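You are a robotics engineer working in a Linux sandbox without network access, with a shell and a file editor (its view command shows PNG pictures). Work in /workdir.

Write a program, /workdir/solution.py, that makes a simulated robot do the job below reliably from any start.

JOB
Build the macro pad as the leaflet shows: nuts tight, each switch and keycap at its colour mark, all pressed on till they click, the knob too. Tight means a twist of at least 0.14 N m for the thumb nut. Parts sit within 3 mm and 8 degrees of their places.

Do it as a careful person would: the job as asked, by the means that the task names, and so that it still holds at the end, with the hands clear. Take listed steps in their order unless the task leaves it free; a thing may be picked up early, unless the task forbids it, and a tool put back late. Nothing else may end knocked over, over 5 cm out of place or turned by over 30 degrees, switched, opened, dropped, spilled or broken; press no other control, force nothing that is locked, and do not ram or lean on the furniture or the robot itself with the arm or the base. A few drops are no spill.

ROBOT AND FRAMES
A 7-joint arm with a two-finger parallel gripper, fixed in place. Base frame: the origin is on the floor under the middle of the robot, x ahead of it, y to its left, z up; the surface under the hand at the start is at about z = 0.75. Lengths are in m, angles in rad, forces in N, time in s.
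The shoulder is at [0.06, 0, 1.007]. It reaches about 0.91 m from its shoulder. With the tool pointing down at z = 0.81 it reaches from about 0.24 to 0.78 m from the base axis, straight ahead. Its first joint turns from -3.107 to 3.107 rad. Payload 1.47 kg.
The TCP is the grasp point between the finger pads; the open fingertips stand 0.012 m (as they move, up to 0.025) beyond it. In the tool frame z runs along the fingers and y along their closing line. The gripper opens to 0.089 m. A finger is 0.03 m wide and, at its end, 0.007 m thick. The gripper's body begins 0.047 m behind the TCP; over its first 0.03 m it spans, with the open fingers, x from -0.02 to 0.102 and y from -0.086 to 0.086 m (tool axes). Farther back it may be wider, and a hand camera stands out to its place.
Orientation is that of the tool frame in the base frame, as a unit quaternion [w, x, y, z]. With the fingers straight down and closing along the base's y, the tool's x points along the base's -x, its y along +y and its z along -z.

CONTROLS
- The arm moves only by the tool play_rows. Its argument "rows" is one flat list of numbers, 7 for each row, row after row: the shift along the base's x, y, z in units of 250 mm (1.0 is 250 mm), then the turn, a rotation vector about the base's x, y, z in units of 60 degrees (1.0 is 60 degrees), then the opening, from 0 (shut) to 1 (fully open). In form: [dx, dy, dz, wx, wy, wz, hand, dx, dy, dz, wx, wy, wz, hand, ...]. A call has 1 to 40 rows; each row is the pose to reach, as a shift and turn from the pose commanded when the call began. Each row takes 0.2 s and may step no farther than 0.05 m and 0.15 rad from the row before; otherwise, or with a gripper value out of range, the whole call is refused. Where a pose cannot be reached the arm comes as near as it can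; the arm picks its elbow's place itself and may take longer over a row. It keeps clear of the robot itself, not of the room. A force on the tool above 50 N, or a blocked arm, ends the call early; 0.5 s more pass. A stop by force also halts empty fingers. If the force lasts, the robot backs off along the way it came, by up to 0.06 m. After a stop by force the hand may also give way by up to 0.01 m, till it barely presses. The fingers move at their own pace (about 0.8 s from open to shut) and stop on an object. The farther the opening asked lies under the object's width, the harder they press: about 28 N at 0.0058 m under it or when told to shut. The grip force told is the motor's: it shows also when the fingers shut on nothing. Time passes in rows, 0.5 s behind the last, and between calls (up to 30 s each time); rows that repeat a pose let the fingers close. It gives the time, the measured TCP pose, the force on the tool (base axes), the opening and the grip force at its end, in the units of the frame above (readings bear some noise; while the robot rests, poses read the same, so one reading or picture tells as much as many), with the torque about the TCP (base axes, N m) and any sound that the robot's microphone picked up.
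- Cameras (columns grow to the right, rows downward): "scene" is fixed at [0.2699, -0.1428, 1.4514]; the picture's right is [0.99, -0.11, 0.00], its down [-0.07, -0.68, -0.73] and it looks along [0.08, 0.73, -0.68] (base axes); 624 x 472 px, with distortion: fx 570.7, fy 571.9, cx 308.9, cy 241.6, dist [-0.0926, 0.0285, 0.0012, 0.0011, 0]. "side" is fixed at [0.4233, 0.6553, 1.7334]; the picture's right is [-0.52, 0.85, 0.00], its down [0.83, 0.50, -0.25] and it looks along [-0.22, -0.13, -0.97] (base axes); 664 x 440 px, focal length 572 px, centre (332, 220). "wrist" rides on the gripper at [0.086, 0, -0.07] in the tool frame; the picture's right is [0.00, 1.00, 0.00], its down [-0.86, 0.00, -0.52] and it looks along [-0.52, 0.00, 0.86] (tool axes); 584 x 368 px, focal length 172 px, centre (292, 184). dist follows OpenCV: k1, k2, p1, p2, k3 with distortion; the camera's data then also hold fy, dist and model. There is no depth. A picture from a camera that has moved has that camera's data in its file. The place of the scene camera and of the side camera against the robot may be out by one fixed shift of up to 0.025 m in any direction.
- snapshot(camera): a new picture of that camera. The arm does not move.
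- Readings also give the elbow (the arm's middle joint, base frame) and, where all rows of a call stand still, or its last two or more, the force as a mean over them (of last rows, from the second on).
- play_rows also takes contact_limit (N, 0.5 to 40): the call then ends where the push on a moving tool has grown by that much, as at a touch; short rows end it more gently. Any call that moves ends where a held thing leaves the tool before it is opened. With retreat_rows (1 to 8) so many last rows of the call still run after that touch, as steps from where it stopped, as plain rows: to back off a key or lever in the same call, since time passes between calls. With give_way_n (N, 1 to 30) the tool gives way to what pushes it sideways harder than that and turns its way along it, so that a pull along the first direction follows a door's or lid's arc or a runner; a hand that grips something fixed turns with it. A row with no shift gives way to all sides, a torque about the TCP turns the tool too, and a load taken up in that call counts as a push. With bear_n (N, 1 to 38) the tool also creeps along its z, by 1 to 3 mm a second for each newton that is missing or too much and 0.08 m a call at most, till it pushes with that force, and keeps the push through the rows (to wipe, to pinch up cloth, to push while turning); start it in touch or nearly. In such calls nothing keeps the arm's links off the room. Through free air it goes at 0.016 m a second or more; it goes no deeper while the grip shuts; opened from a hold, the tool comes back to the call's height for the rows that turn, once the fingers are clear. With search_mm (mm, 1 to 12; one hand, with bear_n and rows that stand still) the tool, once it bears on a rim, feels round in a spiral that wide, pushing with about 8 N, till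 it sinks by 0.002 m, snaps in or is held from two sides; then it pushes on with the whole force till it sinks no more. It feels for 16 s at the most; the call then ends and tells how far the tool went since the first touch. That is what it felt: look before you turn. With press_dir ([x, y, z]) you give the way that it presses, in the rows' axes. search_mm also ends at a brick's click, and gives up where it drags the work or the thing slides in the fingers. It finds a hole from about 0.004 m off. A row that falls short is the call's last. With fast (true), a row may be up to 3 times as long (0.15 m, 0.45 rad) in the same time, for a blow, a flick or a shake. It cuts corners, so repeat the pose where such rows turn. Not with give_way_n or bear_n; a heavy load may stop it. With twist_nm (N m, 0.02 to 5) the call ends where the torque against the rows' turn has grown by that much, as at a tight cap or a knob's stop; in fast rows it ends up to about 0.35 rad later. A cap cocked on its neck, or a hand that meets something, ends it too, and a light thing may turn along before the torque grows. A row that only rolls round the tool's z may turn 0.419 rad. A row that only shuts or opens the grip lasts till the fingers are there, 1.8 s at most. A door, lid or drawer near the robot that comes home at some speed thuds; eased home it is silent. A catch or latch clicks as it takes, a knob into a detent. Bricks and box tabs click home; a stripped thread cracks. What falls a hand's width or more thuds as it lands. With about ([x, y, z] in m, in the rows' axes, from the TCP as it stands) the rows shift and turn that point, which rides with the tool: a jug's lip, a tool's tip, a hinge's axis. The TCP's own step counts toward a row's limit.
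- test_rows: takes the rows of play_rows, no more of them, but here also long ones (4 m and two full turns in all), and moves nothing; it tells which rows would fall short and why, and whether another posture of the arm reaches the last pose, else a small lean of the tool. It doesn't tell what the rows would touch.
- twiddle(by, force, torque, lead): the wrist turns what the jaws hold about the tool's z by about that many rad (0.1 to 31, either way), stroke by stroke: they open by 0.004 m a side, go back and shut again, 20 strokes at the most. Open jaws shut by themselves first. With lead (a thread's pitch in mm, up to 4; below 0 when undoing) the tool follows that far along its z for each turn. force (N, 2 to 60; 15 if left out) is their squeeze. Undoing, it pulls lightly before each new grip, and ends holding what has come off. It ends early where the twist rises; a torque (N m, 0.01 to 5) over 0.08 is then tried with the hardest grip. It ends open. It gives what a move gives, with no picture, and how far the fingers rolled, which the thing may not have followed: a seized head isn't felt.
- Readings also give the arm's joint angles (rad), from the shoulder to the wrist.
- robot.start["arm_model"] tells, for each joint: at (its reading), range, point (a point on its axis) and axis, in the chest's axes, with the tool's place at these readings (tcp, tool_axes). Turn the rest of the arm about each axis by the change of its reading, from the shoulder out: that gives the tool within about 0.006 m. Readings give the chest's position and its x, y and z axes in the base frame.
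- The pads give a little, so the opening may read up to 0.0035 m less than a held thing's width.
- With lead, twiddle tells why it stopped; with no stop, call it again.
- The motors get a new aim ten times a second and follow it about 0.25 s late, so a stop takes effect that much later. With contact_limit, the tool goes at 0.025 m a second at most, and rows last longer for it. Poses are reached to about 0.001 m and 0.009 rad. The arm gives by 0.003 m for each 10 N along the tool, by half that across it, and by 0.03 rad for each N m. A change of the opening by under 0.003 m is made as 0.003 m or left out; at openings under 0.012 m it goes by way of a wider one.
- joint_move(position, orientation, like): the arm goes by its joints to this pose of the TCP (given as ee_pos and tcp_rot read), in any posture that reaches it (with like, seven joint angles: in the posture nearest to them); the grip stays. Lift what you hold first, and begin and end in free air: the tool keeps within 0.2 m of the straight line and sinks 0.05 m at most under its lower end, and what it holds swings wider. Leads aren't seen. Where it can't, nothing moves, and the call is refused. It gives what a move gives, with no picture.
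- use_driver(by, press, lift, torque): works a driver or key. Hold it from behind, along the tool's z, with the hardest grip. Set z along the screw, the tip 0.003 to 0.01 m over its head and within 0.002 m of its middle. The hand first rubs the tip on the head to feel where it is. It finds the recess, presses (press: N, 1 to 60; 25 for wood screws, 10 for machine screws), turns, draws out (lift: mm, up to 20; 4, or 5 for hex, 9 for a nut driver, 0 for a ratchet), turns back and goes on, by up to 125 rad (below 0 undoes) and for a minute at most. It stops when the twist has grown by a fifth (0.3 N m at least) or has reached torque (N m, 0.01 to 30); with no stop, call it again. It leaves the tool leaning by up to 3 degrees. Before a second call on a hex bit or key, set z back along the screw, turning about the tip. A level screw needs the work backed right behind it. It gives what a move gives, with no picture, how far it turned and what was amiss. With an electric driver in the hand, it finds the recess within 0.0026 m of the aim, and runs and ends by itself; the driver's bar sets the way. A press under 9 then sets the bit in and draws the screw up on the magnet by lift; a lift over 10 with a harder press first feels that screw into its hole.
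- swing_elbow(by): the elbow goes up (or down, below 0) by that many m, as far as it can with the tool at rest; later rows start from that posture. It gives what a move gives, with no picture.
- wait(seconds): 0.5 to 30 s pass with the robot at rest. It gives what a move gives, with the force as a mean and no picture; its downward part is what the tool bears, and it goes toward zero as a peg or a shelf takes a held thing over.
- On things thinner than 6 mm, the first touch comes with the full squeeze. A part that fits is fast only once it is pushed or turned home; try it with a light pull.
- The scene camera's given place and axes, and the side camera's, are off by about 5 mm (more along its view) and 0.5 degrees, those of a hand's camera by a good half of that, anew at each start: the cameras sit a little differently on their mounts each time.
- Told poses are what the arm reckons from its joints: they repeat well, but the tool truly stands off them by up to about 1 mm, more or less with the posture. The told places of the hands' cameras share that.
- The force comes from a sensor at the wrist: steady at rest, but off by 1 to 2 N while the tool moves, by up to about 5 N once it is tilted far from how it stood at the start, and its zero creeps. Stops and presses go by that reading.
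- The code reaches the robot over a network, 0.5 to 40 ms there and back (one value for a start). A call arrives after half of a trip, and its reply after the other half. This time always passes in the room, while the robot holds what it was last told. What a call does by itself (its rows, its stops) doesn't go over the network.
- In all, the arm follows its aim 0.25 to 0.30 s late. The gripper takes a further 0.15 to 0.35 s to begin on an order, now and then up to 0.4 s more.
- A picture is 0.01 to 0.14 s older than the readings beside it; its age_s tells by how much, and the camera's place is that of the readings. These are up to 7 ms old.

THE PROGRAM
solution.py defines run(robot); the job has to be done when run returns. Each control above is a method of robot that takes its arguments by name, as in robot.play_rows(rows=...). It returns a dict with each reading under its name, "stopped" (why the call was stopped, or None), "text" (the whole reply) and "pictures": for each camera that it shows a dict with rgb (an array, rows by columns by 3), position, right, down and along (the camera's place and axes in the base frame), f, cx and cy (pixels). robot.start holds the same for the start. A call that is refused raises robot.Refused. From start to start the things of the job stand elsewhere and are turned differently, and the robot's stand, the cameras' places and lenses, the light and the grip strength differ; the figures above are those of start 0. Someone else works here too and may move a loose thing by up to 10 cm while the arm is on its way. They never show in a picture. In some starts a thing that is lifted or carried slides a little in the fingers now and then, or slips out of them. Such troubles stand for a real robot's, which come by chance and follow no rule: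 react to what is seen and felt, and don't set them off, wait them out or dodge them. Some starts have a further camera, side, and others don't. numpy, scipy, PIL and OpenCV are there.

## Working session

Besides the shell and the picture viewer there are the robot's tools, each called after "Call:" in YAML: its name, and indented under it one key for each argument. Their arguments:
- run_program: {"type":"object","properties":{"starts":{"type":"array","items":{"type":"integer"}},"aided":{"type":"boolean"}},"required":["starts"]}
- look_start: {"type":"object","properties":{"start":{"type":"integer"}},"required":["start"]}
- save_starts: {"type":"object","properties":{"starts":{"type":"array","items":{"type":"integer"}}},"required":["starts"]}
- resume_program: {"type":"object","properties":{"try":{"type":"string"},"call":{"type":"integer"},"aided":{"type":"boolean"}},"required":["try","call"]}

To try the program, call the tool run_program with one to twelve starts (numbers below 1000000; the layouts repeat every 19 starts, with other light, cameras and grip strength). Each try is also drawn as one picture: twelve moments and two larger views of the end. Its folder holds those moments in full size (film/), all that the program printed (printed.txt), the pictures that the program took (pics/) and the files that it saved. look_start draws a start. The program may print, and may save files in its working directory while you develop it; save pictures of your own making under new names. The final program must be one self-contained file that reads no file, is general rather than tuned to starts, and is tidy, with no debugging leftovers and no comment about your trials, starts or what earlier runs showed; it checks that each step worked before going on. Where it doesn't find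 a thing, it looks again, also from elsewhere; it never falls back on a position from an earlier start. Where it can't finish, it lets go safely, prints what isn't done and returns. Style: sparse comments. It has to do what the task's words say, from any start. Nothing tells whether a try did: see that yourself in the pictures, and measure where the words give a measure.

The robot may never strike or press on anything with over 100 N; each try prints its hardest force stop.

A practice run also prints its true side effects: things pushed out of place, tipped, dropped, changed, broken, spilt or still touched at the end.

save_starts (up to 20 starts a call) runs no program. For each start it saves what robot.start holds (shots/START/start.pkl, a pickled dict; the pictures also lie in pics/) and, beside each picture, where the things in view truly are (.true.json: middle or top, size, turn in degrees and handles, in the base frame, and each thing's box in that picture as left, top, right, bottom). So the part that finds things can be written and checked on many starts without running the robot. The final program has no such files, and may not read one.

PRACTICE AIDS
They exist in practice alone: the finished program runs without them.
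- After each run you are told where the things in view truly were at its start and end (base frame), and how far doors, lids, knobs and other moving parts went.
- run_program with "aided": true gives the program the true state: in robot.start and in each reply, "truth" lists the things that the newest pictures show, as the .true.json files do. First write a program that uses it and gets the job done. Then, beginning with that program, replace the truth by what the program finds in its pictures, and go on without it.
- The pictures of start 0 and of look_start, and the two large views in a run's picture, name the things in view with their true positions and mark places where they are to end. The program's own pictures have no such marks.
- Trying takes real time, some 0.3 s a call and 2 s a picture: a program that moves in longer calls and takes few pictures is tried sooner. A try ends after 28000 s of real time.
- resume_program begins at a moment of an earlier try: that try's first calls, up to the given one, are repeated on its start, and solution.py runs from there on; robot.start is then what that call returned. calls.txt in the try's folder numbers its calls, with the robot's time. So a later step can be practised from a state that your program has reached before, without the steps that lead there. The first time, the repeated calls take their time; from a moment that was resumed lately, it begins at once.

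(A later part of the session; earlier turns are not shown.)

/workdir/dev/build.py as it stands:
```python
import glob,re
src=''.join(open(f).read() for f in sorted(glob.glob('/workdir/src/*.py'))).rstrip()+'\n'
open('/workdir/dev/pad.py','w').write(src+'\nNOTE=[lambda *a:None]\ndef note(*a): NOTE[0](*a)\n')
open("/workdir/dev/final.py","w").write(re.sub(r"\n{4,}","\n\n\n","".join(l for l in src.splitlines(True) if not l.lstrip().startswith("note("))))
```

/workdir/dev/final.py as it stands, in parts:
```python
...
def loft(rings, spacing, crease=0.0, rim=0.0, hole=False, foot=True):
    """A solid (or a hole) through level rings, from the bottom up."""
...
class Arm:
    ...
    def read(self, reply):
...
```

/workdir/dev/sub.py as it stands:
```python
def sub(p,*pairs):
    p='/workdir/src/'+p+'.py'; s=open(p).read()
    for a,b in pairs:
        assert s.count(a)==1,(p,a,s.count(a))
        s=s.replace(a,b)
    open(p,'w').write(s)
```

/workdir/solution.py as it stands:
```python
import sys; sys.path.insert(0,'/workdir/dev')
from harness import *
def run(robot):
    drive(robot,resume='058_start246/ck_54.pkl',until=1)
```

View /workdir/v/m.png

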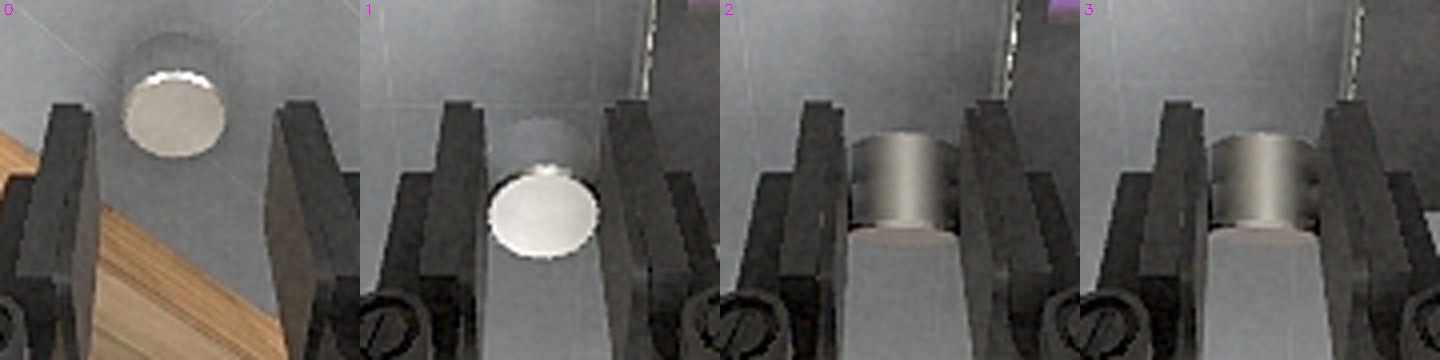

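```bash
cd /workdir && python3 dev/build.py && python3 -c "import ast;ast.parse(open('dev/final.py').read())" && wc dev/final.py && grep -n "note" dev/final.py; python3 -m pyflakes dev/final.py 2>&1 | head; sed -n 1,230p dev/final.py
```

```text
 1931 12165 97170 dev/final.py
python3.13: No module named pyflakes
"""Builds the macro pad: three layers on the base, two nuts, six switches, six keycaps, the knob."""
import copy
from contextlib import suppress

import cv2
import numpy as np
from scipy.optimize import least_squares
from scipy.spatial.transform import Rotation

MM = 0.001
EX, EY, UP = np.eye(3)


# ---------------------------------------------------------------- geometry

def turn(vector):
    return Rotation.from_rotvec(vector).as_matrix()


def rotvec(R):
    return Rotation.from_matrix(R).as_rotvec()


def unit(v):
    return v / np.maximum(np.linalg.norm(v, axis=-1, keepdims=True), 1e-12)


def wrap(angle, period=2 * np.pi):
    return (angle + period / 2) % period - period / 2


def heading(v):
    return float(np.arctan2(v[1], v[0]))


def level(angle):
    return np.array([np.cos(angle), np.sin(angle), 0.0])


def swing(a, b):
    """The least turn that takes direction a to direction b."""
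    axis = np.cross(a, b)
    return turn(unit(axis) * np.arctan2(np.linalg.norm(axis), a @ b))


def pointing_down(yaw, pitch=0.0):
    return turn(UP * yaw) @ np.diag([1.0, -1.0, -1.0]) @ turn(EY * pitch)


class Pose:
    def __init__(self, R, p):
        self.R, self.p = np.array(R, float), np.array(p, float)

    @staticmethod
    def flat(x, y, z, yaw):
        return Pose(turn(UP * yaw), (x, y, z))

    def __matmul__(self, other):
        return Pose(self.R @ other.R, self.at(other.p))

    def inverse(self):
        return Pose(self.R.T, -self.R.T @ self.p)

    def at(self, points):
        return np.asarray(points) @ self.R.T + self.p

    def local(self, points):
        return (np.asarray(points) - self.p) @ self.R

    def shifted(self, by):
        return Pose(self.R, self.p + by)

    def turned_over(self):
        return Pose(self.R @ turn(EX * np.pi), self.p)

    @property
    def yaw(self):
        return heading(self.R[:, 0])

    @property
    def tilt(self):
        return float(np.arccos(np.clip(self.R[2, 2], -1, 1)))


# ---------------------------------------------------------------- pictures

CAMERA_IN_TOOL = Pose([[0, -0.8556, -0.5176], [1, 0, 0], [0, -0.5176, 0.8556]], (0.0863, 0, -0.0691))
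FINGER_HALF, FINGER_THICK = 15.5 * MM, 7.3 * MM


def tip_depth(opening):
    """How far the fingertips stand beyond the TCP; they swing on an arc."""
    return float(np.sqrt(0.053 ** 2 - (opening / 2 - 0.0095) ** 2) - 0.0277)


def box_corners(xs, ys, zs):
    return np.array([(x, y, z) for x in xs for y in ys for z in zs], float)


def lookup(image, uv):
    flat = np.ascontiguousarray(uv, np.float32).reshape(-1, 2)
    n = len(flat)
    grid = np.zeros((-(-n // 512) * 512, 2), np.float32)
    grid[:n] = flat
    out = cv2.remap(image, grid.reshape(-1, 512, 2), None, cv2.INTER_LINEAR)
    return out.reshape(len(grid), -1)[:n].reshape(uv.shape[:-1] + image.shape[2:])


class View:
    """A picture with its camera. `free` marks the pixels that the gripper doesn't hide."""

    def __init__(self, picture, opening=None):
        self.raw = np.asarray(picture["rgb"], np.float32)
        u, _, vt = np.linalg.svd(np.array([picture["right"], picture["down"], picture["along"]], float).T)
        self.told = self.camera = Pose(u @ vt, picture["position"])
        self.tool = self.told @ CAMERA_IN_TOOL.inverse()
        self.f = np.array([picture["f"], picture.get("fy", picture["f"])])
        self.centre = np.array([picture["cx"], picture["cy"]]) - 0.5
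        self.k = np.asarray(picture.get("dist", [0, 0]), float)[:2]
        self.opening = opening
        self.rgb = self.raw
        self.free = np.ones(self.raw.shape[:2], np.float32)
        self.free[:2] = self.free[-2:] = self.free[:, :2] = self.free[:, -2:] = 0
        self.cache = {}

    def project(self, points):
        d = self.camera.local(points)
        xy = d[..., :2] / np.maximum(d[..., 2:], 1e-3)
        if self.k.any():
            r2 = np.minimum((xy ** 2).sum(-1, keepdims=True), 1.5)
            xy = xy * (1 + self.k[0] * r2 + self.k[1] * r2 ** 2)
        return np.where(d[..., 2:] > 0.01, xy * self.f + self.centre, -999.0)

    def rays(self, uv):
        xy = (np.asarray(uv) - self.centre) / self.f
        return unit(np.concatenate([xy, np.ones_like(xy[..., :1])], -1) @ self.camera.R.T)

    def hide(self, points, margin=2):
        uv = self.project(points)
        hull = cv2.convexHull(np.round(uv[uv[:, 0] != -999]).astype(np.int32))
        if hull is not None:
            cv2.fillConvexPoly(self.free, hull, 0)
            if margin:
                cv2.polylines(self.free, [hull], True, 0, 2 * margin + 1)

    def without(self, things):
        view = copy.copy(self)
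        view.free = self.free.copy()
        for points in things:
            view.hide(points, 1)
        return view

    def hide_gripper(self, margin=3):
        half, tip = self.opening / 2, tip_depth(self.opening)
        self.free[318:] = 0
        for s in (-1, 1):
            pad = box_corners((-0.015, 0.015), (s * half, s * (half + 0.007)), (tip - 0.04, tip))
            heel = box_corners((-0.013, 0.013), (s * half, s * (half + 0.013)), (tip - 0.055, tip - 0.017))
            link = np.r_[box_corners((-0.017, 0.017), (s * (half + 0.002), s * (half + 0.02)), (tip - 0.037,)),
                         box_corners((-0.017, 0.017), (s * 0.012, s * (half * 0.7 + 0.052)), (-0.047,))]
            for solid in (pad, heel, link):
                self.hide(self.tool.at(solid), margin)

    def from_above(self, points):
        uv = self.project(points)
        return lookup(self.rgb, uv), lookup(self.free, uv) > 0.99


def plane_grid(frame, xs, ys, step):
    gx, gy = np.meshgrid(np.arange(xs[0], xs[1], step), np.arange(ys[0], ys[1], step))
    return frame.at(np.dstack([gx, gy, np.zeros_like(gx)]))


def ramp(value, low, high):
    return np.clip((value - low) / (high - low), 0, 1)


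def hue_sat(rgb):
    hsv = cv2.cvtColor(np.ascontiguousarray(rgb, np.float32), cv2.COLOR_RGB2HSV)
    return hsv[..., 0], hsv[..., 1], hsv[..., 2]


def bar_kernel(size, length, width, yaw, step, centre=(0, 0)):
    axis = (np.arange(size) - size // 2) * step
    gx, gy = np.meshgrid(axis, axis)
    a, b = gx * np.cos(yaw) + gy * np.sin(yaw), gy * np.cos(yaw) - gx * np.sin(yaw)
    inside = ramp(length / 2 - abs(a - centre[0]), -step / 2, step / 2) * ramp(width / 2 - abs(b - centre[1]), -step / 2, step / 2)
    return inside.astype(np.float32)


def correlate(image, kernel):
    return cv2.filter2D(np.asarray(image, np.float32), -1, kernel, borderType=cv2.BORDER_CONSTANT)


MAT_SIZE = (0.659, 0.259, 0.006)


def find_mat(views, z):
    """The grey mat on the wooden desk, roughly. Its frame has y pointing away from the robot."""
    step = 0.008
    grid = plane_grid(Pose.flat(0, 0, z, 0), (-1.1, 1.1), (-1.1, 1.1), step)
    grey, wood = np.zeros((2,) + grid.shape[:2], np.float32)
    for view in views:
        rgb, seen = view.from_above(grid)
        hue, sat, value = hue_sat(rgb)
        light = value / np.median(view.rgb.max(2))
        wood += seen * ramp(sat, 0.35, 0.5) * (abs(hue - 26) < 14) * ramp(light, 0.4, 0.8)
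        grey += seen * ramp(sat, 0.27, 0.15) * ramp(light, 0.35, 0.55) * ramp(value, 215, 185)
    reach = np.linalg.norm(grid[..., :2], axis=2)
    best = (-np.inf, None)
    for yaw in np.radians(np.arange(0, 180, 2.5)):
        inner = bar_kernel(111, *MAT_SIZE[:2], yaw, step)
        ring = bar_kernel(111, MAT_SIZE[0] + 0.12, MAT_SIZE[1] + 0.04, yaw, step) - inner
        score = correlate(grey - wood, inner / inner.sum()) + 0.6 * correlate(wood - grey, ring / ring.sum())
        score[(reach < 0.25) | (reach > 0.8)] = -np.inf
        spot = np.unravel_index(score.argmax(), score.shape)
        if score[spot] > best[0]:
            away = np.cross(UP, level(yaw)) @ grid[spot] > 0
            best = (score[spot], Pose.flat(*grid[spot], yaw if away else yaw - np.pi))
    return best[1]


# ---------------------------------------------------------------- fitting edge models to pictures

class Shape:
    """Points along a solid's edges, with the edge direction and the two faces that meet there.
    Outline points weigh 1, creases `crease`; `rim` marks the outline of the coloured body."""

    FIELDS = ("points", "along", "face_a", "face_b", "length", "crease", "rim")
```

```bash
cd /workdir && sed -n 230,510p dev/final.py
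```

```text
    def __init__(self, rows):
        self.rows = rows
        for name, column in zip(self.FIELDS, zip(*rows)):
            setattr(self, name, np.array(column, np.float32))
        self.depth_a = (self.points * self.face_a).sum(1)
        self.depth_b = (self.points * self.face_b).sum(1)

    def __add__(self, other):
        return Shape(self.rows + other.rows)

    def lowered(self, by):
        return Shape([(row[0] - by * UP, *row[1:]) for row in self.rows])

    def crosswise(self):
        return Shape([row for row in self.rows if abs(row[1][0]) < 0.7])

    def seen(self, view, R, p):
        """For a batch of poses: pixel, image normal and weight of each point, and whether it is outline."""
        R, p = np.asarray(R, np.float32), np.asarray(p, np.float32)
        offset = p - view.camera.p.astype(np.float32)
        eye = -np.einsum("hji,hj->hi", R, offset)
        a, b = eye @ self.face_a.T > self.depth_a, eye @ self.face_b.T > self.depth_b
        camera = view.camera.R.astype(np.float32)
        into = (camera.T @ R).transpose(1, 0, 2)
        X = into @ self.points.T + (offset @ camera).T[..., None]
        T = into @ self.along.T
        depth = np.maximum(X[2], 0.01)
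        x, y = X[0] / depth, X[1] / depth
        tx, ty = T[0] - x * T[2], T[1] - y * T[2]
        size = np.sqrt(tx * tx + ty * ty) + 1e-6
        uv = np.stack([x, y], -1) * np.float32(view.f[0]) + view.centre.astype(np.float32)
        outline = a ^ b
        weight = (outline + (a & b) * self.crease) * self.length * np.minimum(size, 1) * (X[2] > 0.02)
        return uv, np.stack([ty / size, -tx / size], -1), weight, outline


def edge_rows(start, end, face_a, face_b, spacing, crease, rim):
    length = np.linalg.norm(end - start)
    n = max(1, round(length / spacing))
    return [(start + (end - start) * (i + 0.5) / n, (end - start) / length, face_a, face_b, length / n / MM, crease, rim) for i in range(n)]


def rect(x, y, z, at=(0, 0)):
    return (np.array([(-x, -y, 2 * z), (x, -y, 2 * z), (x, y, 2 * z), (-x, y, 2 * z)]) / 2 + (*at, 0)) * MM


def circle(diameter, z, at=(0, 0), sides=20):
    return np.array([level(2 * np.pi * i / sides) * diameter / 2 + (*at, z) for i in range(sides)]) * MM


def cross(length, width, z):
    arm = np.array([(length, -width, 2 * z), (length, width, 2 * z), (width, width, 2 * z)]) / 2 * MM
    return np.concatenate([arm @ turn(UP * np.pi / 2 * i).T for i in range(4)])


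def loft(rings, spacing, crease=0.0, rim=0.0, hole=False, foot=True):
    """A solid (or a hole) through level rings, from the bottom up."""
    spacing, k, rows = spacing * MM, len(rings[0]), []
    walls = [unit(np.cross(np.roll(low, -1, 0) - low, high - low)) * (-1 if hole else 1) for low, high in zip(rings, rings[1:])]
    faces = [np.tile(-UP, (k, 1))] + walls + [np.tile(UP, (k, 1))]
    for j, ring in enumerate(rings):
        for i in range(k):
            if j or foot:
                rows += edge_rows(ring[i], ring[(i + 1) % k], faces[j][i], faces[j + 1][i], spacing, crease, rim)
            if j and not hole and rings[j][0, 2] - rings[j - 1][0, 2] > 2.5 * MM:
                rows += edge_rows(rings[j - 1][i], ring[i], faces[j][i - 1], faces[j][i], spacing, crease * (k == 4) / 2, rim)
    return Shape(rows)


def decal(ring, spacing, face=UP):
    return Shape([row for a, b in zip(ring, np.roll(ring, -1, 0)) for row in edge_rows(a, b, face, 0 * face, spacing * MM, 0, 0)])


CHANNELS = np.array([(0.33, 0.34, 0.33), (0.6, -0.6, 0), (0.35, 0.35, -0.7)], np.float32)
FAINT = 0.02


def gradients(view, blur):
    image = cv2.GaussianBlur(view.rgb @ CHANNELS.T, (0, 0), blur)
    gx, gy = (cv2.Sobel(image, -1, *order, ksize=1, scale=0.5) for order in ((1, 0), (0, 1)))
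    return gx, gy, cv2.GaussianBlur(image[..., 0], (0, 0), 5)[..., None] + 30


def edge_field(view, blur):
    """Edge direction (as a double angle), its length rising to 1 with the contrast."""
    if ("field", blur) not in view.cache:
        gx, gy, light = gradients(view, max(0.7, blur * 0.6))
        tensor = np.dstack([(gx * gx).sum(2), (gy * gy).sum(2), (gx * gy).sum(2)]) / light ** 2
        xx, yy, xy = cv2.GaussianBlur(tensor, (0, 0), blur * 0.7).transpose(2, 0, 1)
        power = xx + yy
        peak = cv2.dilate(power, np.ones((2 * int(blur + 1) + 1,) * 2))
        view.cache["field", blur] = np.dstack([xx - yy, 2 * xy]) / (np.sqrt(power * peak) + (FAINT / blur) ** 2)[..., None]
    return view.cache["field", blur]


def agreement(shape, views, R, p, blur=1.0, colour=None):
    """How well each pose of a batch explains the pictures: about 0 for chance, near 1 for a fit."""
    total, weights, wanted = np.zeros((3, len(p)))
    tint, rims = np.zeros((2, len(p)))
    for view in views:
        uv, normal, weight, outline = shape.seen(view, R, p)
        wanted += weight.sum(1)
        weight = weight * lookup(view.free, uv)
        field = lookup(edge_field(view, blur), uv)
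        nx, ny = normal[..., 0], normal[..., 1]
        total += (weight * (field[..., 0] * (nx * nx - ny * ny) + field[..., 1] * 2 * nx * ny)).sum(1)
        weights += weight.sum(1)
        if colour:
            outward = uv - view.project(p)[:, None].astype(np.float32)
            step = normal * (np.sign((outward * normal).sum(-1)) * (1.2 + 0.6 * blur))[..., None]
            share, rim = colour_share(view, colour), weight * outline * shape.rim
            tint += (rim * (lookup(share, uv - step) - lookup(share, uv + step))).sum(1)
            rims += rim.sum(1)
    cover = np.minimum(1, weights / np.maximum(0.3 * wanted, 1e-6))
    edges = total / np.maximum(weights, 1e-6)
    return cover * ((edges + tint / np.maximum(rims, 1e-6)) / 2 if colour else edges)


def score(shape, views, pose, colour=None):
    return float(agreement(shape, views, pose.R[None], pose.p[None], colour=colour)[0])


def evolve(shape, views, R, p, spread, colour=None, allowed=None, axes=np.eye(3), rounds=8, keep=24, brood=10):
    """Random search from the given poses. `spread` is the first step along and about `axes`."""
    rng = np.random.default_rng(0)
    for i in range(rounds + 1):
        blur = 2.0 if i < rounds / 2 else 1.0
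        scores = np.concatenate([agreement(shape, views, R[j:j + 500], p[j:j + 500], blur, colour) for j in range(0, len(p), 500)])
        if allowed:
            scores = scores - allowed(R, p)
        best = np.argsort(-scores)[:keep if i < rounds - 2 else keep // 3]
        if i == rounds:
            return [Pose(R[j], p[j]) for j in best]
        R, p = np.repeat(R[best], brood, 0), np.repeat(p[best], brood, 0)
        steps = rng.normal(size=(len(p), 6)) * spread * 0.8 ** i * rng.uniform(0.2, 1, (len(p), 1))
        steps[::brood] = 0
        R, p = turn(steps[:, 3:] @ axes.T) @ R, p + steps[:, :3] @ axes.T


def edge_offsets(shape, view, pose, reach):
    """For each visible model point: where it is, its image normal, how far off the picture's edge lies, and a weight."""
    uv, normal, weight, _ = (a[0] for a in shape.seen(view, pose.R[None], pose.p[None]))
    use = (weight > 0) & (lookup(view.free, uv + 2 * normal) > 0.99) & (lookup(view.free, uv - 2 * normal) > 0.99)
    if use.sum() < 3:
        return np.zeros((0, 3)), np.zeros((0, 2)), np.zeros(0), np.zeros(0)
    uv, normal, weight = uv[use], normal[use], weight[use]
    offsets = np.arange(-reach - 0.5, reach + 0.6, 0.5, dtype=np.float32)
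    if "gradients" not in view.cache:
        view.cache["gradients"] = gradients(view, 0.6)
    gx, gy, light = view.cache["gradients"]
    slope = 0
    for aside in (-1, 0, 1):
        at = (uv + aside * normal[:, ::-1] * (1, -1))[:, None] + offsets[:, None] * normal[:, None]
        at = at.astype(np.float32)
        slope = slope + sum(cv2.remap(g, at, None, cv2.INTER_CUBIC) * normal[:, i, None, None] for i, g in enumerate((gx, gy))) / 3
    strength = np.linalg.norm(slope, axis=2) / lookup(light, uv)
    mid = strength[:, 1:-1]
    peaks = mid * (mid >= strength[:, :-2]) * (mid >= strength[:, 2:]) * np.exp(-0.5 * (offsets[1:-1] / reach) ** 2)
    i, k = np.arange(len(uv)), peaks.argmax(1) + 1
    left, top, right = strength[i, k - 1], strength[i, k], strength[i, k + 1]
    offset = offsets[k] + 0.25 * (left - right) / np.minimum(left - 2 * top + right, -1e-6)
    weight = weight * (peaks.max(1) > 0) * top ** 2 / (top ** 2 + (1.5 * FAINT) ** 2)
    return pose.at(shape.points[use]), normal, np.clip(offset, -reach - 1, reach + 1), weight


def refine(shape, views, pose, freedom, axes=np.eye(3), reaches=(3, 2, 2, 1.5, 1.5)):
    """Least-squares fit to the edges. `freedom` is the prior spread along and about `axes`."""
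    freedom, moved = np.asarray(freedom, float), np.zeros(6)
    for reach in reaches:
        rows, targets, weights = [], [], []
        for view in views:
            X, normal, offset, weight = edge_offsets(shape, view, pose, reach)
            flows = [np.broadcast_to(a, X.shape) for a in axes.T] + [np.cross(a, X - pose.p) for a in axes.T]
            here = view.project(X)
            rows.append(np.array([((view.project(X + 1e-5 * f) - here) * normal).sum(1) / 1e-5 for f in flows]).T * freedom)
            targets.append(offset)
            weights.append(weight)
        J, y, w = np.concatenate(rows), np.concatenate(targets), np.concatenate(weights)
        step = np.zeros(6)
        for width in (reach, reach / 2, reach / 3):
            robust = w / (1 + ((y - J @ step) / width) ** 2) ** 2
            step = np.linalg.solve((J.T * robust) @ J + np.eye(6), (J.T * robust) @ y - moved)
        moved += step
        step = step * freedom
        pose = Pose(turn(axes @ step[3:]) @ pose.R, pose.p + axes @ step[:3])
    return pose


FREE = np.array([0.01, 0.01, 0.01, 0.3, 0.3, 0.3])
FLAT = FREE * (1, 1, 0, 0, 0, 1)

COLOURS = ("red", "orange", "yellow", "green", "blue", "purple")
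# hue, its tolerance, and the saturation at which a pixel begins to count and counts fully
TINTS = {"red": (3, 11, 0.2, 0.45), "orange": (24, 7, 0.48, 0.66), "yellow": (47, 9, 0.25, 0.5), "green": (127, 22, 0.12, 0.3),
         "blue": (220, 20, 0.17, 0.38), "purple": (273, 22, 0.15, 0.33), "brass": (40, 8, 0.4, 0.62), "board": (143, 18, 0.12, 0.3)}


def colour_share(view, colour):
    if colour not in view.cache:
        if "hsv" not in view.cache:
            view.cache["hsv"] = hue_sat(cv2.GaussianBlur(view.rgb, (0, 0), 0.6))
        hue, sat, value = view.cache["hsv"]
        centre, width, low, high = TINTS[colour]
        share = ramp(abs(wrap(hue - centre, 360)), width * 1.2, width * 0.5) * ramp(sat, low, high) * ramp(value, 15, 30)
        view.cache[colour] = share.astype(np.float32)
    return view.cache[colour]


# ---------------------------------------------------------------- the hand camera's true mount

def finger_shape(opening):
    half, tip, rows = opening / 2, tip_depth(opening), []
    lines = (((15.8, 3, -2), (15.8, 6, -2)), ((15.8, 7, -4), (15.8, 7, -16)), ((11, 0.2, -1), (-11, 0.2, -1)), ((-14.3, 0.2, -6), (-14.4, 0.2, -30)))
    for s in (-1, 1):
        for line in lines:
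            ends = [np.array([x * MM, s * (half + y * MM), tip + z * MM]) for x, y, z in line]
            rows += edge_rows(*ends, EX, 0 * EX, 0.7 * MM, 0, 0)
    return Shape(rows)


def tracks(views, frame):
    """Pairs of pixels that show the same spot of the desk in two pictures."""
    step, pairs = 0.001, []
    xs, ys = (-0.5, 0.5), (-0.2, 0.3)
    grid = plane_grid(frame, xs, ys, step)
    flats = []
    for view in views:
        rgb, seen = view.from_above(grid)
        seen &= np.linalg.norm(grid[..., :2] - view.camera.p[:2], axis=2) < 0.27
        grey = np.log(rgb.mean(2) + 20)
        detail = np.clip(128 + 250 * (grey - cv2.GaussianBlur(grey, (0, 0), 4)), 0, 255).astype(np.uint8)
        flats.append((detail, cv2.erode(seen.astype(np.uint8), np.ones((21, 21)))))
    for i, (a, a_seen) in enumerate(flats):
        for j, (b, b_seen) in enumerate(flats[:i]):
            corners = cv2.goodFeaturesToTrack(a, 150, 0.03, 7, mask=a_seen & b_seen, blockSize=7)
            if corners is None:
                continue
            there, ok, error = cv2.calcOpticalFlowPyrLK(a, b, corners, None, winSize=(15, 15), maxLevel=2)
            back = cv2.calcOpticalFlowPyrLK(b, a, there, None, winSize=(15, 15), maxLevel=2)[0]
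            good = (ok[:, 0] > 0) & (error[:, 0] < 14) & (np.linalg.norm(back - corners, axis=2)[:, 0] < 0.3)
            good &= np.linalg.norm(there - corners, axis=2)[:, 0] < 14
            spots = [frame.at(np.c_[uv[good, 0] * step + (xs[0], ys[0]), np.zeros(good.sum())]) for uv in (corners, there)]
            pairs.append((i, j, views[i].project(spots[0]), views[j].project(spots[1])))
    return pairs


def calibrate(views, finger_views, frame):
    """The camera's true pose in its told frame: the turn from desk texture, the shift mostly from the fingers."""
    pairs = tracks(views, frame)
    mount = Pose(np.eye(3), np.zeros(3))
    for reach in (0, 10, 6, 3, 2, 1.5):
        marks = []
        for view in finger_views if reach else ():
            view.camera = view.told @ mount
            X, normal, offset, weight = edge_offsets(finger_shape(view.opening), view, view.tool, reach)
            marks.append((view, X, normal, (view.project(X) * normal).sum(1) + offset, np.sqrt(weight)))

        def misfit(x):
            trial = Pose(turn(x[3:]), x[:3])
            for view in list(views) + list(finger_views):
                view.camera = view.told @ trial
            out = [x / (0.02, 0.02, 0.02, 0.04, 0.04, 0.04) * (1 if reach else (50, 50, 50, 1, 1, 1))]
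            for i, j, a, b in pairs:
                a, b, base = views[i].rays(a), views[j].rays(b), views[j].camera.p - views[i].camera.p
                lever = np.sqrt((np.cross(base, a) ** 2).sum(1) + (np.cross(base, b) ** 2).sum(1))
                out.append(np.cross(a, b) @ base / lever * views[i].f[0])
            for view, X, normal, wanted, weight in marks:
                out.append(((view.project(X) * normal).sum(1) - wanted) * weight / 2)
            return np.concatenate(out)

        x = least_squares(misfit, np.r_[mount.p, rotvec(mount.R)], loss="cauchy", f_scale=max(0.25, reach / 5), x_scale=0.001).x
        mount = Pose(turn(x[3:]), x[:3])
    return mount


# ---------------------------------------------------------------- the parts (drawn in mm)

LENGTH, WIDTH = 232 * MM, 54 * MM
HOLES = np.array([(-101, 8, 0), (101, 8, 0)]) * MM
HALF_TURN = Pose.flat(0, 0, 0, np.pi)
```

```bash
cd /workdir && cat > dev/lint.py <<'E'
import ast,re,collections
src=open('/workdir/dev/final.py').read(); T=ast.parse(src)
loads=collections.Counter()
for n in ast.walk(T):
    if isinstance(n,ast.Name) and isinstance(n.ctx,ast.Load): loads[n.id]+=1
    if isinstance(n,ast.Attribute) and isinstance(n.ctx,ast.Load): loads[n.attr]+=1
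for n in ast.walk(T):
    if isinstance(n,(ast.FunctionDef,ast.ClassDef)) and not loads[n.name] and not n.name.startswith('__'): print('unused def',n.name)
    if isinstance(n,ast.Attribute) and isinstance(n.ctx,ast.Store) and not loads[n.attr]: print('unused attr',n.attr,n.lineno)
for n in T.body:
    if isinstance(n,ast.Assign):
        for m in ast.walk(n):
            if isinstance(m,ast.Name) and isinstance(m.ctx,ast.Store) and not loads[m.id]: print('unused global',m.id)
calls=collections.defaultdict(list)
for n in ast.walk(T):
    if isinstance(n,ast.Call):
        f=n.func; nm=f.id if isinstance(f,ast.Name) else getattr(f,'attr',None); calls[nm].append(n)
for f in ast.walk(T):
    if isinstance(f,ast.FunctionDef):
        L={n.id for n in ast.walk(f) if isinstance(n,ast.Name) and isinstance(n.ctx,ast.Load)}
        for n in ast.walk(f):
            if isinstance(n,ast.Name) and isinstance(n.ctx,ast.Store) and n.id not in L and n.id!='_': print('unused local',f.name,n.id,n.lineno)
        args=[a.arg for a in f.args.args]
        for a in args:
            if a not in L and a!='self': print('unused arg',f.name,a)
        pos=[a for a in args if a!='self']; nd=len(f.args.defaults)
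        if not f.name.startswith('__'):
          for a in (pos[-nd:] if nd else [])+[k.arg for k in f.args.kwonlyargs]:
            i=pos.index(a) if a in pos else 99
            if not any(len(c.args)>i or any(k.arg in(a,None) for k in c.keywords) or any(isinstance(x,ast.Starred) for x in c.args) for c in calls[f.name]): print('default never overridden',f.name,a)
print('longest',max(map(len,src.splitlines())),'comments',len(re.findall(r'^\s*# ',src,re.M)))
E
python3 dev/lint.py
```

```text
unused def run
unused global _
unused global _
default never overridden loft hole
default never overridden evolve rounds
default never overridden fit_part span
default never overridden between turn_step
default never overridden hide_gripper margin
unused arg looks pose
unused arg unlikely R
longest 149 comments 30
```

```bash
cd /workdir/dev && python3 - <<'E'
from sub import sub
sub('c_fit',("def loft(rings, spacing, crease=0.0, rim=0.0, hole=False, foot=True):","def loft(rings, spacing, crease=0.0, rim=0.0, foot=True):"),
('"""A solid (or a hole) through level rings','"""A solid through level rings'),
(" * (-1 if hole else 1) for low"," for low"),
("if j and not hole and rings","if j and rings"))
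E
cd ..; grep -n "loft(" src/*.py | cut -c1-200; python3 dev/build.py; python3 dev/lint.py; cp dev/final.py solution.py; cp dev/final.py dev/final_v1.py; python3 -c "import solution; print('ok')"
```

```text
src/c_fit.py:64:def loft(rings, spacing, crease=0.0, rim=0.0, foot=True):
src/e_parts.py:35:    shape = loft([rect(17.5, 17.5, 0), rect(17.5, 17.5, 4.3), rect(13.4, 13.4, top)], 2.5, 0.3, 1)
src/e_parts.py:44:    shape = loft(housing, 2.5, 0.3, 1) + Shape(body) + decal(cross(4.1, 1.3, 15.4), 2)
src/e_parts.py:45:    underside = loft(housing, 2.5, 0.3, 1, foot=False) + loft([rect(13, 13, 0), rect(14, 14, 1.5), rect(14, 14, 4.8)], 2.5, 0.25)
src/e_parts.py:50:NUT = Kind("thumb nut", "brass", loft([circle(21.5, 0), circle(21.5, 10.6)], 3, 0.7, 1)
src/e_parts.py:53:KNOB = Kind("knob", None, loft([circle(22, 0), circle(22, 15), circle(20.3, 16)], 3, 0.7, 0) + decal(circle(21.4, 16), 3),
src/e_parts.py:82:BASE = loft([rect(230.5, 53.2, z, (0, 0.35)) for z in (2, 13)], 5, 1)
src/e_parts.py:84:               for row in loft([circle(d, z, (x, y), 12) for d, z in ((4.4, 13), (4.4, 29), (3, 30))], 1.5, 0.3).rows])
src/g_eyes.py:36:    def aloft(self, tool):
src/g_eyes.py:41:        top = self.aloft(self.arm.aim)
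src/g_eyes.py:60:        tops = [self.aloft(target) for target in targets]
src/g_eyes.py:69:        return self.aloft(Pose(R, (*(point - R @ CAMERA_IN_TOOL.p)[:2], self.mat.p[2] + height)))
unused def run
unused global _
unused global _
default never overridden evolve rounds
default never overridden fit_part span
default never overridden between turn_step
default never overridden hide_gripper margin
unused arg looks pose
unused arg unlikely R
longest 149 comments 30
ok
```

Call:
run_program:
  starts: [304,305,306,307,308,309]

```text
start 304: the program ran to its end; ended at 1277 s after 795 calls; force stops 0; side effects: none; picture: runs/061_start304/film.png
truly, at the start (base frame, m): circuit board middle [0.084, 0.786, 0.774], turned -50.0 degrees; spacer frame middle [0.01, 0.687, 0.763], turned 132.0 degrees; switch plate middle [0.109, 0.675, 0.765], turned -45.0 degrees; thumb nut middle [0.467, 0.409, 0.761], turned 160.0 degrees; thumb nut middle [0.547, 0.437, 0.76], turned 124.0 degrees; red key switch middle [0.336, 0.442, 0.764], turned -45.0 degrees; orange key switch middle [0.2, 0.568, 0.764], turned 44.0 degrees; yellow key switch middle [0.426, 0.386, 0.764], turned 155.0 degrees; green key switch middle [0.301, 0.525, 0.764], turned 54.0 degrees; blue key switch middle [0.371, 0.407, 0.764], turned -45.0 degrees; purple key switch middle [0.336, 0.493, 0.764], turned 35.0 degrees; red keycap middle [0.23, 0.43, 0.761], turned -146.0 degrees; orange keycap middle [0.34, 0.374, 0.761], turned -175.0 degrees; yellow keycap middle [0.228, 0.359, 0.759], turned 158.0 degrees; green keycap middle [0.321, 0.267, 0.759], turned -67.0 degrees; blue keycap middle [0.242, 0.504, 0.761], turned -131.0 degrees
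truly, at the end (base frame, m): circuit board middle [0.354, 0.549, 0.779], turned -45.0 degrees; spacer frame middle [0.353, 0.55, 0.774], turned -45.0 degrees; switch plate middle [0.354, 0.549, 0.776], turned -45.0 degrees; thumb nut middle [0.43, 0.483, 0.783], turned -115.0 degrees; thumb nut middle [0.288, 0.626, 0.783], turned 157.0 degrees; red key switch middle [0.303, 0.6, 0.78], turned 135.0 degrees; orange key switch middle [0.319, 0.584, 0.78], turned 44.0 degrees; yellow key switch middle [0.335, 0.568, 0.78], turned -45.0 degrees; green key switch middle [0.351, 0.552, 0.78], turned 135.0 degrees; blue key switch middle [0.367, 0.536, 0.78], turned -45.0 degrees; purple key switch middle [0.382, 0.52, 0.78], turned 135.0 degrees; red keycap middle [0.303, 0.6, 0.79], turned -135.0 degrees; orange keycap middle [0.319, 0.584, 0.79], turned -45.0 degrees; yellow keycap middle [0.335, 0.568, 0.79], turned 135.0 degrees; green keycap middle [0.351, 0.552, 0.79], turned -45.0 degrees; blue keycap middle [0.367, 0.536, 0.79], turned -135.0 degrees
The macro pad is built.

start 305: the program ran to its end; ended at 1184 s after 708 calls; force stops 0; side effects: none; picture: runs/061_start305/film.png
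truly, at the start (base frame, m): circuit board middle [0.254, 0.667, 0.773], turned 143.0 degrees; spacer frame middle [0.225, 0.578, 0.766], turned -45.0 degrees; switch plate middle [0.21, 0.674, 0.764], turned 134.0 degrees; thumb nut middle [0.649, 0.397, 0.761], turned -45.0 degrees; thumb nut middle [0.66, 0.31, 0.761], turned -51.0 degrees; red key switch middle [0.525, 0.418, 0.764], turned -123.0 degrees; orange key switch middle [0.374, 0.561, 0.764], turned 92.0 degrees; yellow key switch middle [0.583, 0.336, 0.764], turned -45.0 degrees; green key switch middle [0.426, 0.477, 0.764], turned 47.0 degrees; blue key switch middle [0.548, 0.325, 0.764], turned 151.0 degrees; purple key switch middle [0.477, 0.442, 0.764], turned -45.0 degrees; red keycap middle [0.385, 0.455, 0.761], turned -152.0 degrees; orange keycap middle [0.474, 0.286, 0.761], turned 3.0 degrees; yellow keycap middle [0.438, 0.407, 0.761], turned 30.0 degrees; green keycap middle [0.534, 0.286, 0.761], turned -45.0 degrees; blue keycap middle [0.334, 0.434, 0.761], turned -17.0 degrees
truly, at the end (base frame, m): circuit board middle [0.53, 0.517, 0.779], turned -45.0 degrees; spacer frame middle [0.53, 0.516, 0.774], turned -45.0 degrees; switch plate middle [0.53, 0.517, 0.776], turned -45.0 degrees; thumb nut middle [0.607, 0.45, 0.783], turned 22.0 degrees; thumb nut middle [0.465, 0.594, 0.783], turned -74.0 degrees; red key switch middle [0.479, 0.568, 0.78], turned 44.0 degrees; orange key switch middle [0.495, 0.552, 0.78], turned 135.0 degrees; yellow key switch middle [0.511, 0.536, 0.78], turned -45.0 degrees; green key switch middle [0.526, 0.52, 0.78], turned 135.0 degrees; blue key switch middle [0.542, 0.504, 0.78], turned -45.0 degrees; purple key switch middle [0.558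, 0.488, 0.78], turned -45.0 degrees; red keycap middle [0.479, 0.568, 0.79], turned -46.0 degrees; orange keycap middle [0.495, 0.552, 0.79], turned 45.0 degrees; yellow keycap middle [0.511, 0.536, 0.79], turned 44.0 degrees; green keycap middle [0.526, 0.52, 0.79], turned 135.0 degrees; blue keycap middle [0.542, 0.504, 0.79], turned 135.0 degrees
The macro pad is built.

start 306: the program ran to its end; ended at 1022 s after 668 calls; force stops 0; side effects: none; picture: runs/061_start306/film.png
truly, at the start (base frame, m): circuit board middle [0.185, 0.764, 0.77], turned 7.0 degrees; spacer frame middle [0.13, 0.563, 0.763], turned -45.0 degrees; switch plate middle [0.145, 0.64, 0.765], turned -45.0 degrees; thumb nut middle [0.527, 0.449, 0.76], turned 148.0 degrees; thumb nut middle [0.484, 0.325, 0.761], turned -116.0 degrees; red key switch middle [0.371, 0.407, 0.764], turned -45.0 degrees; orange key switch middle [0.265, 0.466, 0.764], turned 137.0 degrees; yellow key switch middle [0.442, 0.336, 0.764], turned -45.0 degrees; green key switch middle [0.301, 0.477, 0.764], turned -45.0 degrees; blue key switch middle [0.407, 0.371, 0.764], turned -45.0 degrees; purple key switch middle [0.322, 0.421, 0.764], turned 82.0 degrees; red keycap middle [0.247, 0.384, 0.761], turned -64.0 degrees; orange keycap middle [0.299, 0.298, 0.761], turned 161.0 degrees; yellow keycap middle [0.286, 0.392, 0.761], turned -45.0 degrees; green keycap middle [0.377, 0.31, 0.761], turned 172.0 degrees; blue keycap middle [0.151, 0.437, 0.759], turned 174.0 degrees
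truly, at the end (base frame, m): circuit board middle [0.389, 0.514, 0.779], turned -44.0 degrees; spacer frame middle [0.389, 0.514, 0.774], turned -44.0 degrees; switch plate middle [0.389, 0.514, 0.776], turned -44.0 degrees; thumb nut middle [0.322, 0.591, 0.783], turned -119.0 degrees; thumb nut middle [0.466, 0.449, 0.783], turned 51.0 degrees; red key switch middle [0.337, 0.564, 0.78], turned 46.0 degrees; orange key switch middle [0.353, 0.549, 0.78], turned 136.0 degrees; yellow key switch middle [0.369, 0.533, 0.78], turned -44.0 degrees; green key switch middle [0.386, 0.517, 0.78], turned -43.0 degrees; blue key switch middle [0.402, 0.501, 0.78], turned -44.0 degrees; purple key switch middle [0.418, 0.486, 0.78], turned -134.0 degrees; red keycap middle [0.337, 0.564, 0.79], turned 46.0 degrees; orange keycap middle [0.353, 0.549, 0.79], turned -134.0 degrees; yellow keycap middle [0.369, 0.533, 0.79], turned -44.0 degrees; green keycap middle [0.386, 0.517, 0.79], turned -134.0 degrees; blue keycap middle [0.402, 0.501, 0.79], turned 136.0 degrees
The macro pad is built.

start 307: the program ran to its end; ended at 1154 s after 723 calls; force stops 0; side effects: none; picture: runs/061_start307/film.png
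truly, at the start (base frame, m): circuit board middle [0.027, 0.651, 0.775], turned -66.0 degrees; spacer frame middle [0.013, 0.508, 0.766], turned -45.0 degrees; switch plate middle [0.074, 0.569, 0.765], turned -45.0 degrees; thumb nut middle [0.455, 0.282, 0.761], turned -144.0 degrees; thumb nut middle [0.501, 0.272, 0.761], turned -132.0 degrees; red key switch middle [0.294, 0.354, 0.764], turned -12.0 degrees; orange key switch middle [0.21, 0.448, 0.764], turned 80.0 degrees; yellow key switch middle [0.392, 0.304, 0.764], turned 142.0 degrees; green key switch middle [0.23, 0.407, 0.764], turned -45.0 degrees; blue key switch middle [0.318, 0.325, 0.764], turned 80.0 degrees; purple key switch middle [0.229, 0.351, 0.764], turned -29.0 degrees; red keycap middle [0.18, 0.357, 0.761], turned -45.0 degrees; orange keycap middle [0.286, 0.251, 0.761], turned -45.0 degrees; yellow keycap middle [0.161, 0.292, 0.76], turned -136.0 degrees; green keycap middle [0.299, 0.168, 0.761], turned -44.0 degrees; blue keycap middle [0.097, 0.348, 0.759], turned -94.0 degrees
truly, at the end (base frame, m): circuit board middle [0.317, 0.445, 0.779], turned -46.0 degrees; spacer frame middle [0.318, 0.444, 0.774], turned -46.0 degrees; switch plate middle [0.318, 0.444, 0.776], turned -46.0 degrees; thumb nut middle [0.394, 0.378, 0.783], turned -69.0 degrees; thumb nut middle [0.253, 0.523, 0.783], turned -37.0 degrees; red key switch middle [0.268, 0.496, 0.78], turned 134.0 degrees; orange key switch middle [0.284, 0.48, 0.78], turned 44.0 degrees; yellow key switch middle [0.299, 0.464, 0.78], turned 134.0 degrees; green key switch middle [0.315, 0.447, 0.78], turned -46.0 degrees; blue key switch middle [0.331, 0.431, 0.78], turned -135.0 degrees; purple key switch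 middle [0.346, 0.415, 0.78], turned 45.0 degrees; red keycap middle [0.268, 0.496, 0.79], turned -46.0 degrees; orange keycap middle [0.284, 0.48, 0.79], turned -46.0 degrees; yellow keycap middle [0.299, 0.464, 0.79], turned -135.0 degrees; green keycap middle [0.315, 0.447, 0.79], turned 134.0 degrees; blue keycap middle [0.331, 0.431, 0.79], turned 134.0 degrees
The macro pad is built.

start 308: the program ran to its end; ended at 1178 s after 746 calls; force stops 0; side effects: none; picture: runs/061_start308/film.png
truly, at the start (base frame, m): circuit board middle [0.255, 0.619, 0.773], turned 131.0 degrees; spacer frame middle [0.235, 0.455, 0.764], turned 135.0 degrees; switch plate middle [0.215, 0.569, 0.765], turned -45.0 degrees; thumb nut middle [0.564, 0.328, 0.761], turned 115.0 degrees; thumb nut middle [0.635, 0.346, 0.76], turned -157.0 degrees; red key switch middle [0.442, 0.336, 0.764], turned -45.0 degrees; orange key switch middle [0.351, 0.481, 0.764], turned 32.0 degrees; yellow key switch middle [0.513, 0.265, 0.764], turned -45.0 degrees; green key switch middle [0.385, 0.403, 0.764], turned 44.0 degrees; blue key switch middle [0.512, 0.31, 0.764], turned 132.0 degrees; purple key switch middle [0.438, 0.398, 0.764], turned -114.0 degrees; red keycap middle [0.345, 0.385, 0.761], turned -66.0 degrees; orange keycap middle [0.428, 0.251, 0.761], turned -45.0 degrees; yellow keycap middle [0.329, 0.265, 0.76], turned -86.0 degrees; green keycap middle [0.451, 0.205, 0.761], turned -148.0 degrees; blue keycap middle [0.279, 0.343, 0.761], turned 139.0 degrees
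truly, at the end (base frame, m): circuit board middle [0.459, 0.443, 0.779], turned -45.0 degrees; spacer frame middle [0.459, 0.443, 0.774], turned -46.0 degrees; switch plate middle [0.46, 0.443, 0.776], turned -45.0 degrees; thumb nut middle [0.535, 0.377, 0.783], turned 102.0 degrees; thumb nut middle [0.394, 0.521, 0.783], turned -81.0 degrees; red key switch middle [0.409, 0.495, 0.78], turned -45.0 degrees; orange key switch middle [0.425, 0.478, 0.78], turned 135.0 degrees; yellow key switch middle [0.441, 0.462, 0.78], turned 134.0 degrees; green key switch middle [0.456, 0.446, 0.78], turned 45.0 degrees; blue key switch middle [0.472, 0.43, 0.78], turned 134.0 degrees; purple key switch middle [0.488, 0.414, 0.78], turned -45.0 degrees; red keycap middle [0.409, 0.495, 0.79], turned -45.0 degrees; orange keycap middle [0.425, 0.478, 0.79], turned -46.0 degrees; yellow keycap middle [0.441, 0.462, 0.79], turned -45.0 degrees; green keycap middle [0.456, 0.446, 0.79], turned -135.0 degrees; blue keycap middle [0.472, 0.43, 0.79], turned -45.0 degrees
The macro pad is built.

start 309: the program ran to its end; ended at 1225 s after 757 calls; force stops 0; side effects: none; picture: runs/061_start309/film.png
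truly, at the start (base frame, m): circuit board middle [0.328, 0.604, 0.775], turned -63.0 degrees; spacer frame middle [0.258, 0.514, 0.766], turned 134.0 degrees; switch plate middle [0.286, 0.569, 0.765], turned -45.0 degrees; thumb nut middle [0.649, 0.327, 0.761], turned -45.0 degrees; thumb nut middle [0.696, 0.303, 0.761], turned -157.0 degrees; red key switch middle [0.513, 0.336, 0.764], turned -45.0 degrees; orange key switch middle [0.405, 0.415, 0.764], turned -36.0 degrees; yellow key switch middle [0.568, 0.226, 0.764], turned 116.0 degrees; green key switch middle [0.442, 0.407, 0.764], turned -45.0 degrees; blue key switch middle [0.548, 0.301, 0.764], turned -45.0 degrees; purple key switch middle [0.518, 0.384, 0.764], turned -58.0 degrees; red keycap middle [0.364, 0.298, 0.759], turned -145.0 degrees; orange keycap middle [0.438, 0.225, 0.759], turned -60.0 degrees; yellow keycap middle [0.428, 0.322, 0.761], turned -45.0 degrees; green keycap middle [0.481, 0.208, 0.761], turned -12.0 degrees; blue keycap middle [0.331, 0.336, 0.76], turned -159.0 degrees
truly, at the end (base frame, m): circuit board middle [0.53, 0.445, 0.779], turned -46.0 degrees; spacer frame middle [0.53, 0.444, 0.774], turned -46.0 degrees; switch plate middle [0.53, 0.446, 0.776], turned -46.0 degrees; thumb nut middle [0.606, 0.378, 0.783], turned 21.0 degrees; thumb nut middle [0.465, 0.523, 0.783], turned -75.0 degrees; red key switch middle [0.48, 0.497, 0.78], turned -46.0 degrees; orange key switch middle [0.495, 0.481, 0.78], turned -46.0 degrees; yellow key switch middle [0.511, 0.465, 0.78], turned -136.0 degrees; green key switch middle [0.527, 0.449, 0.78], turned -46.0 degrees; blue key switch middle [0.542, 0.433, 0.78], turned 134.0 degrees; purple key switch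 middle [0.558, 0.417, 0.78], turned 44.0 degrees; red keycap middle [0.48, 0.497, 0.79], turned 44.0 degrees; orange keycap middle [0.495, 0.481, 0.79], turned 134.0 degrees; yellow keycap middle [0.511, 0.465, 0.79], turned -46.0 degrees; green keycap middle [0.527, 0.449, 0.79], turned 135.0 degrees; blue keycap middle [0.542, 0.433, 0.79], turned 44.0 degrees
The macro pad is built.
```

View /workdir/runs/061_start304/film.png

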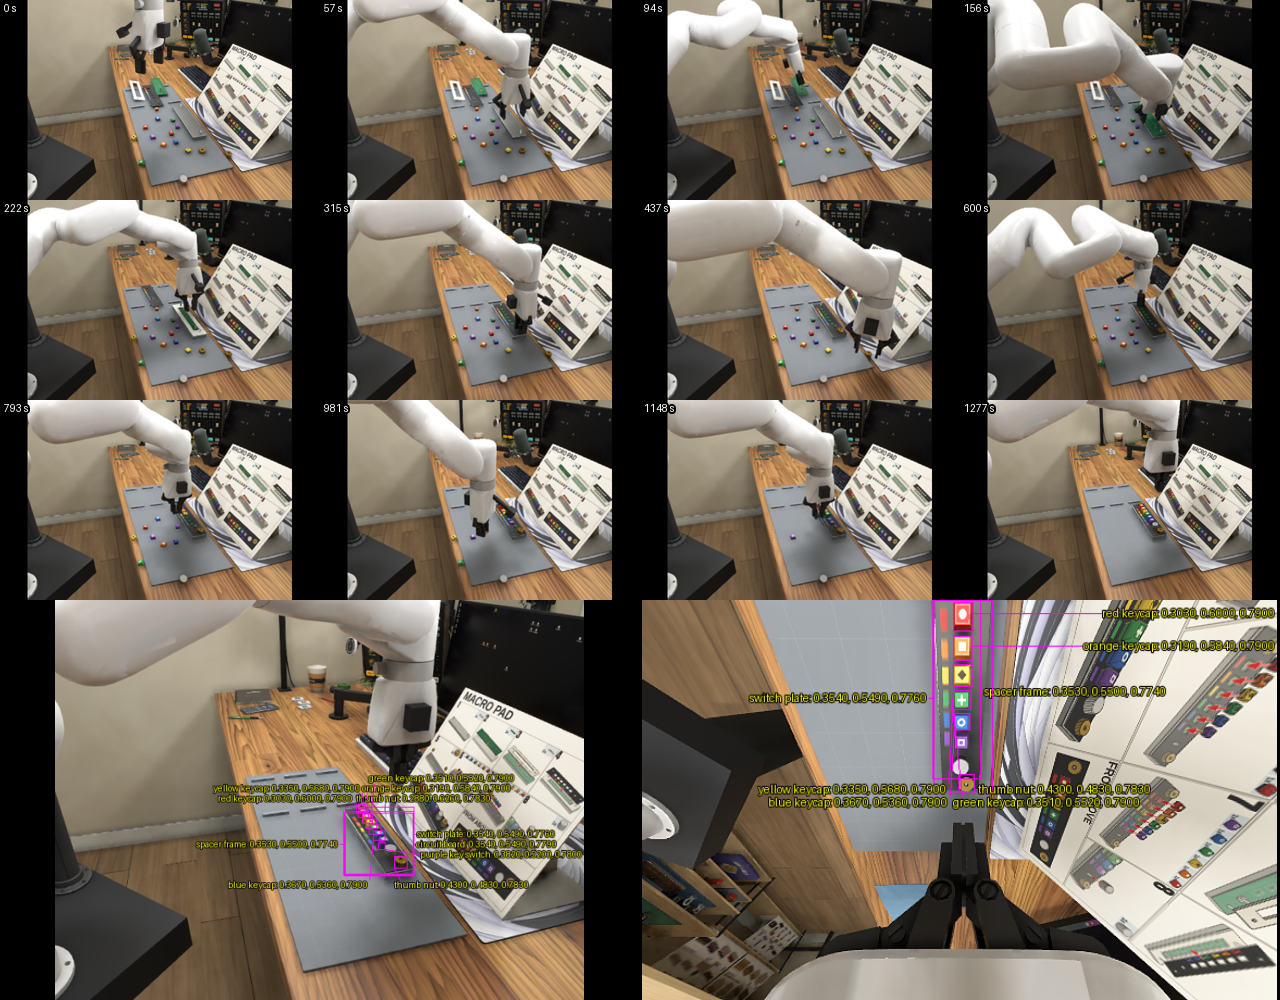

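```bash
cd /workdir; ls runs/061_start304 runs/061_start304/film; ls runs/061_start304/pics | tail -4; tail -5 runs/061_start304/calls.txt
```

```text
runs/061_start304:
calls.txt
film
film.png
pics
printed.txt
solution.py

runs/061_start304/film:
00_0s.png
01_57s.png
02_94s.png
03_156s.png
04_222s.png
05_315s.png
06_437s.png
07_600s.png
08_793s.png
09_981s.png
10_1148s.png
11_1277s.png
831_wrist.json
831_wrist.png
838_wrist.json
838_wrist.png
791 1271.1 s play_rows
792 1272.1 s play_rows
793 1274.3 s play_rows
794 1275.0 s play_rows
795 1276.8 s play_rows
```

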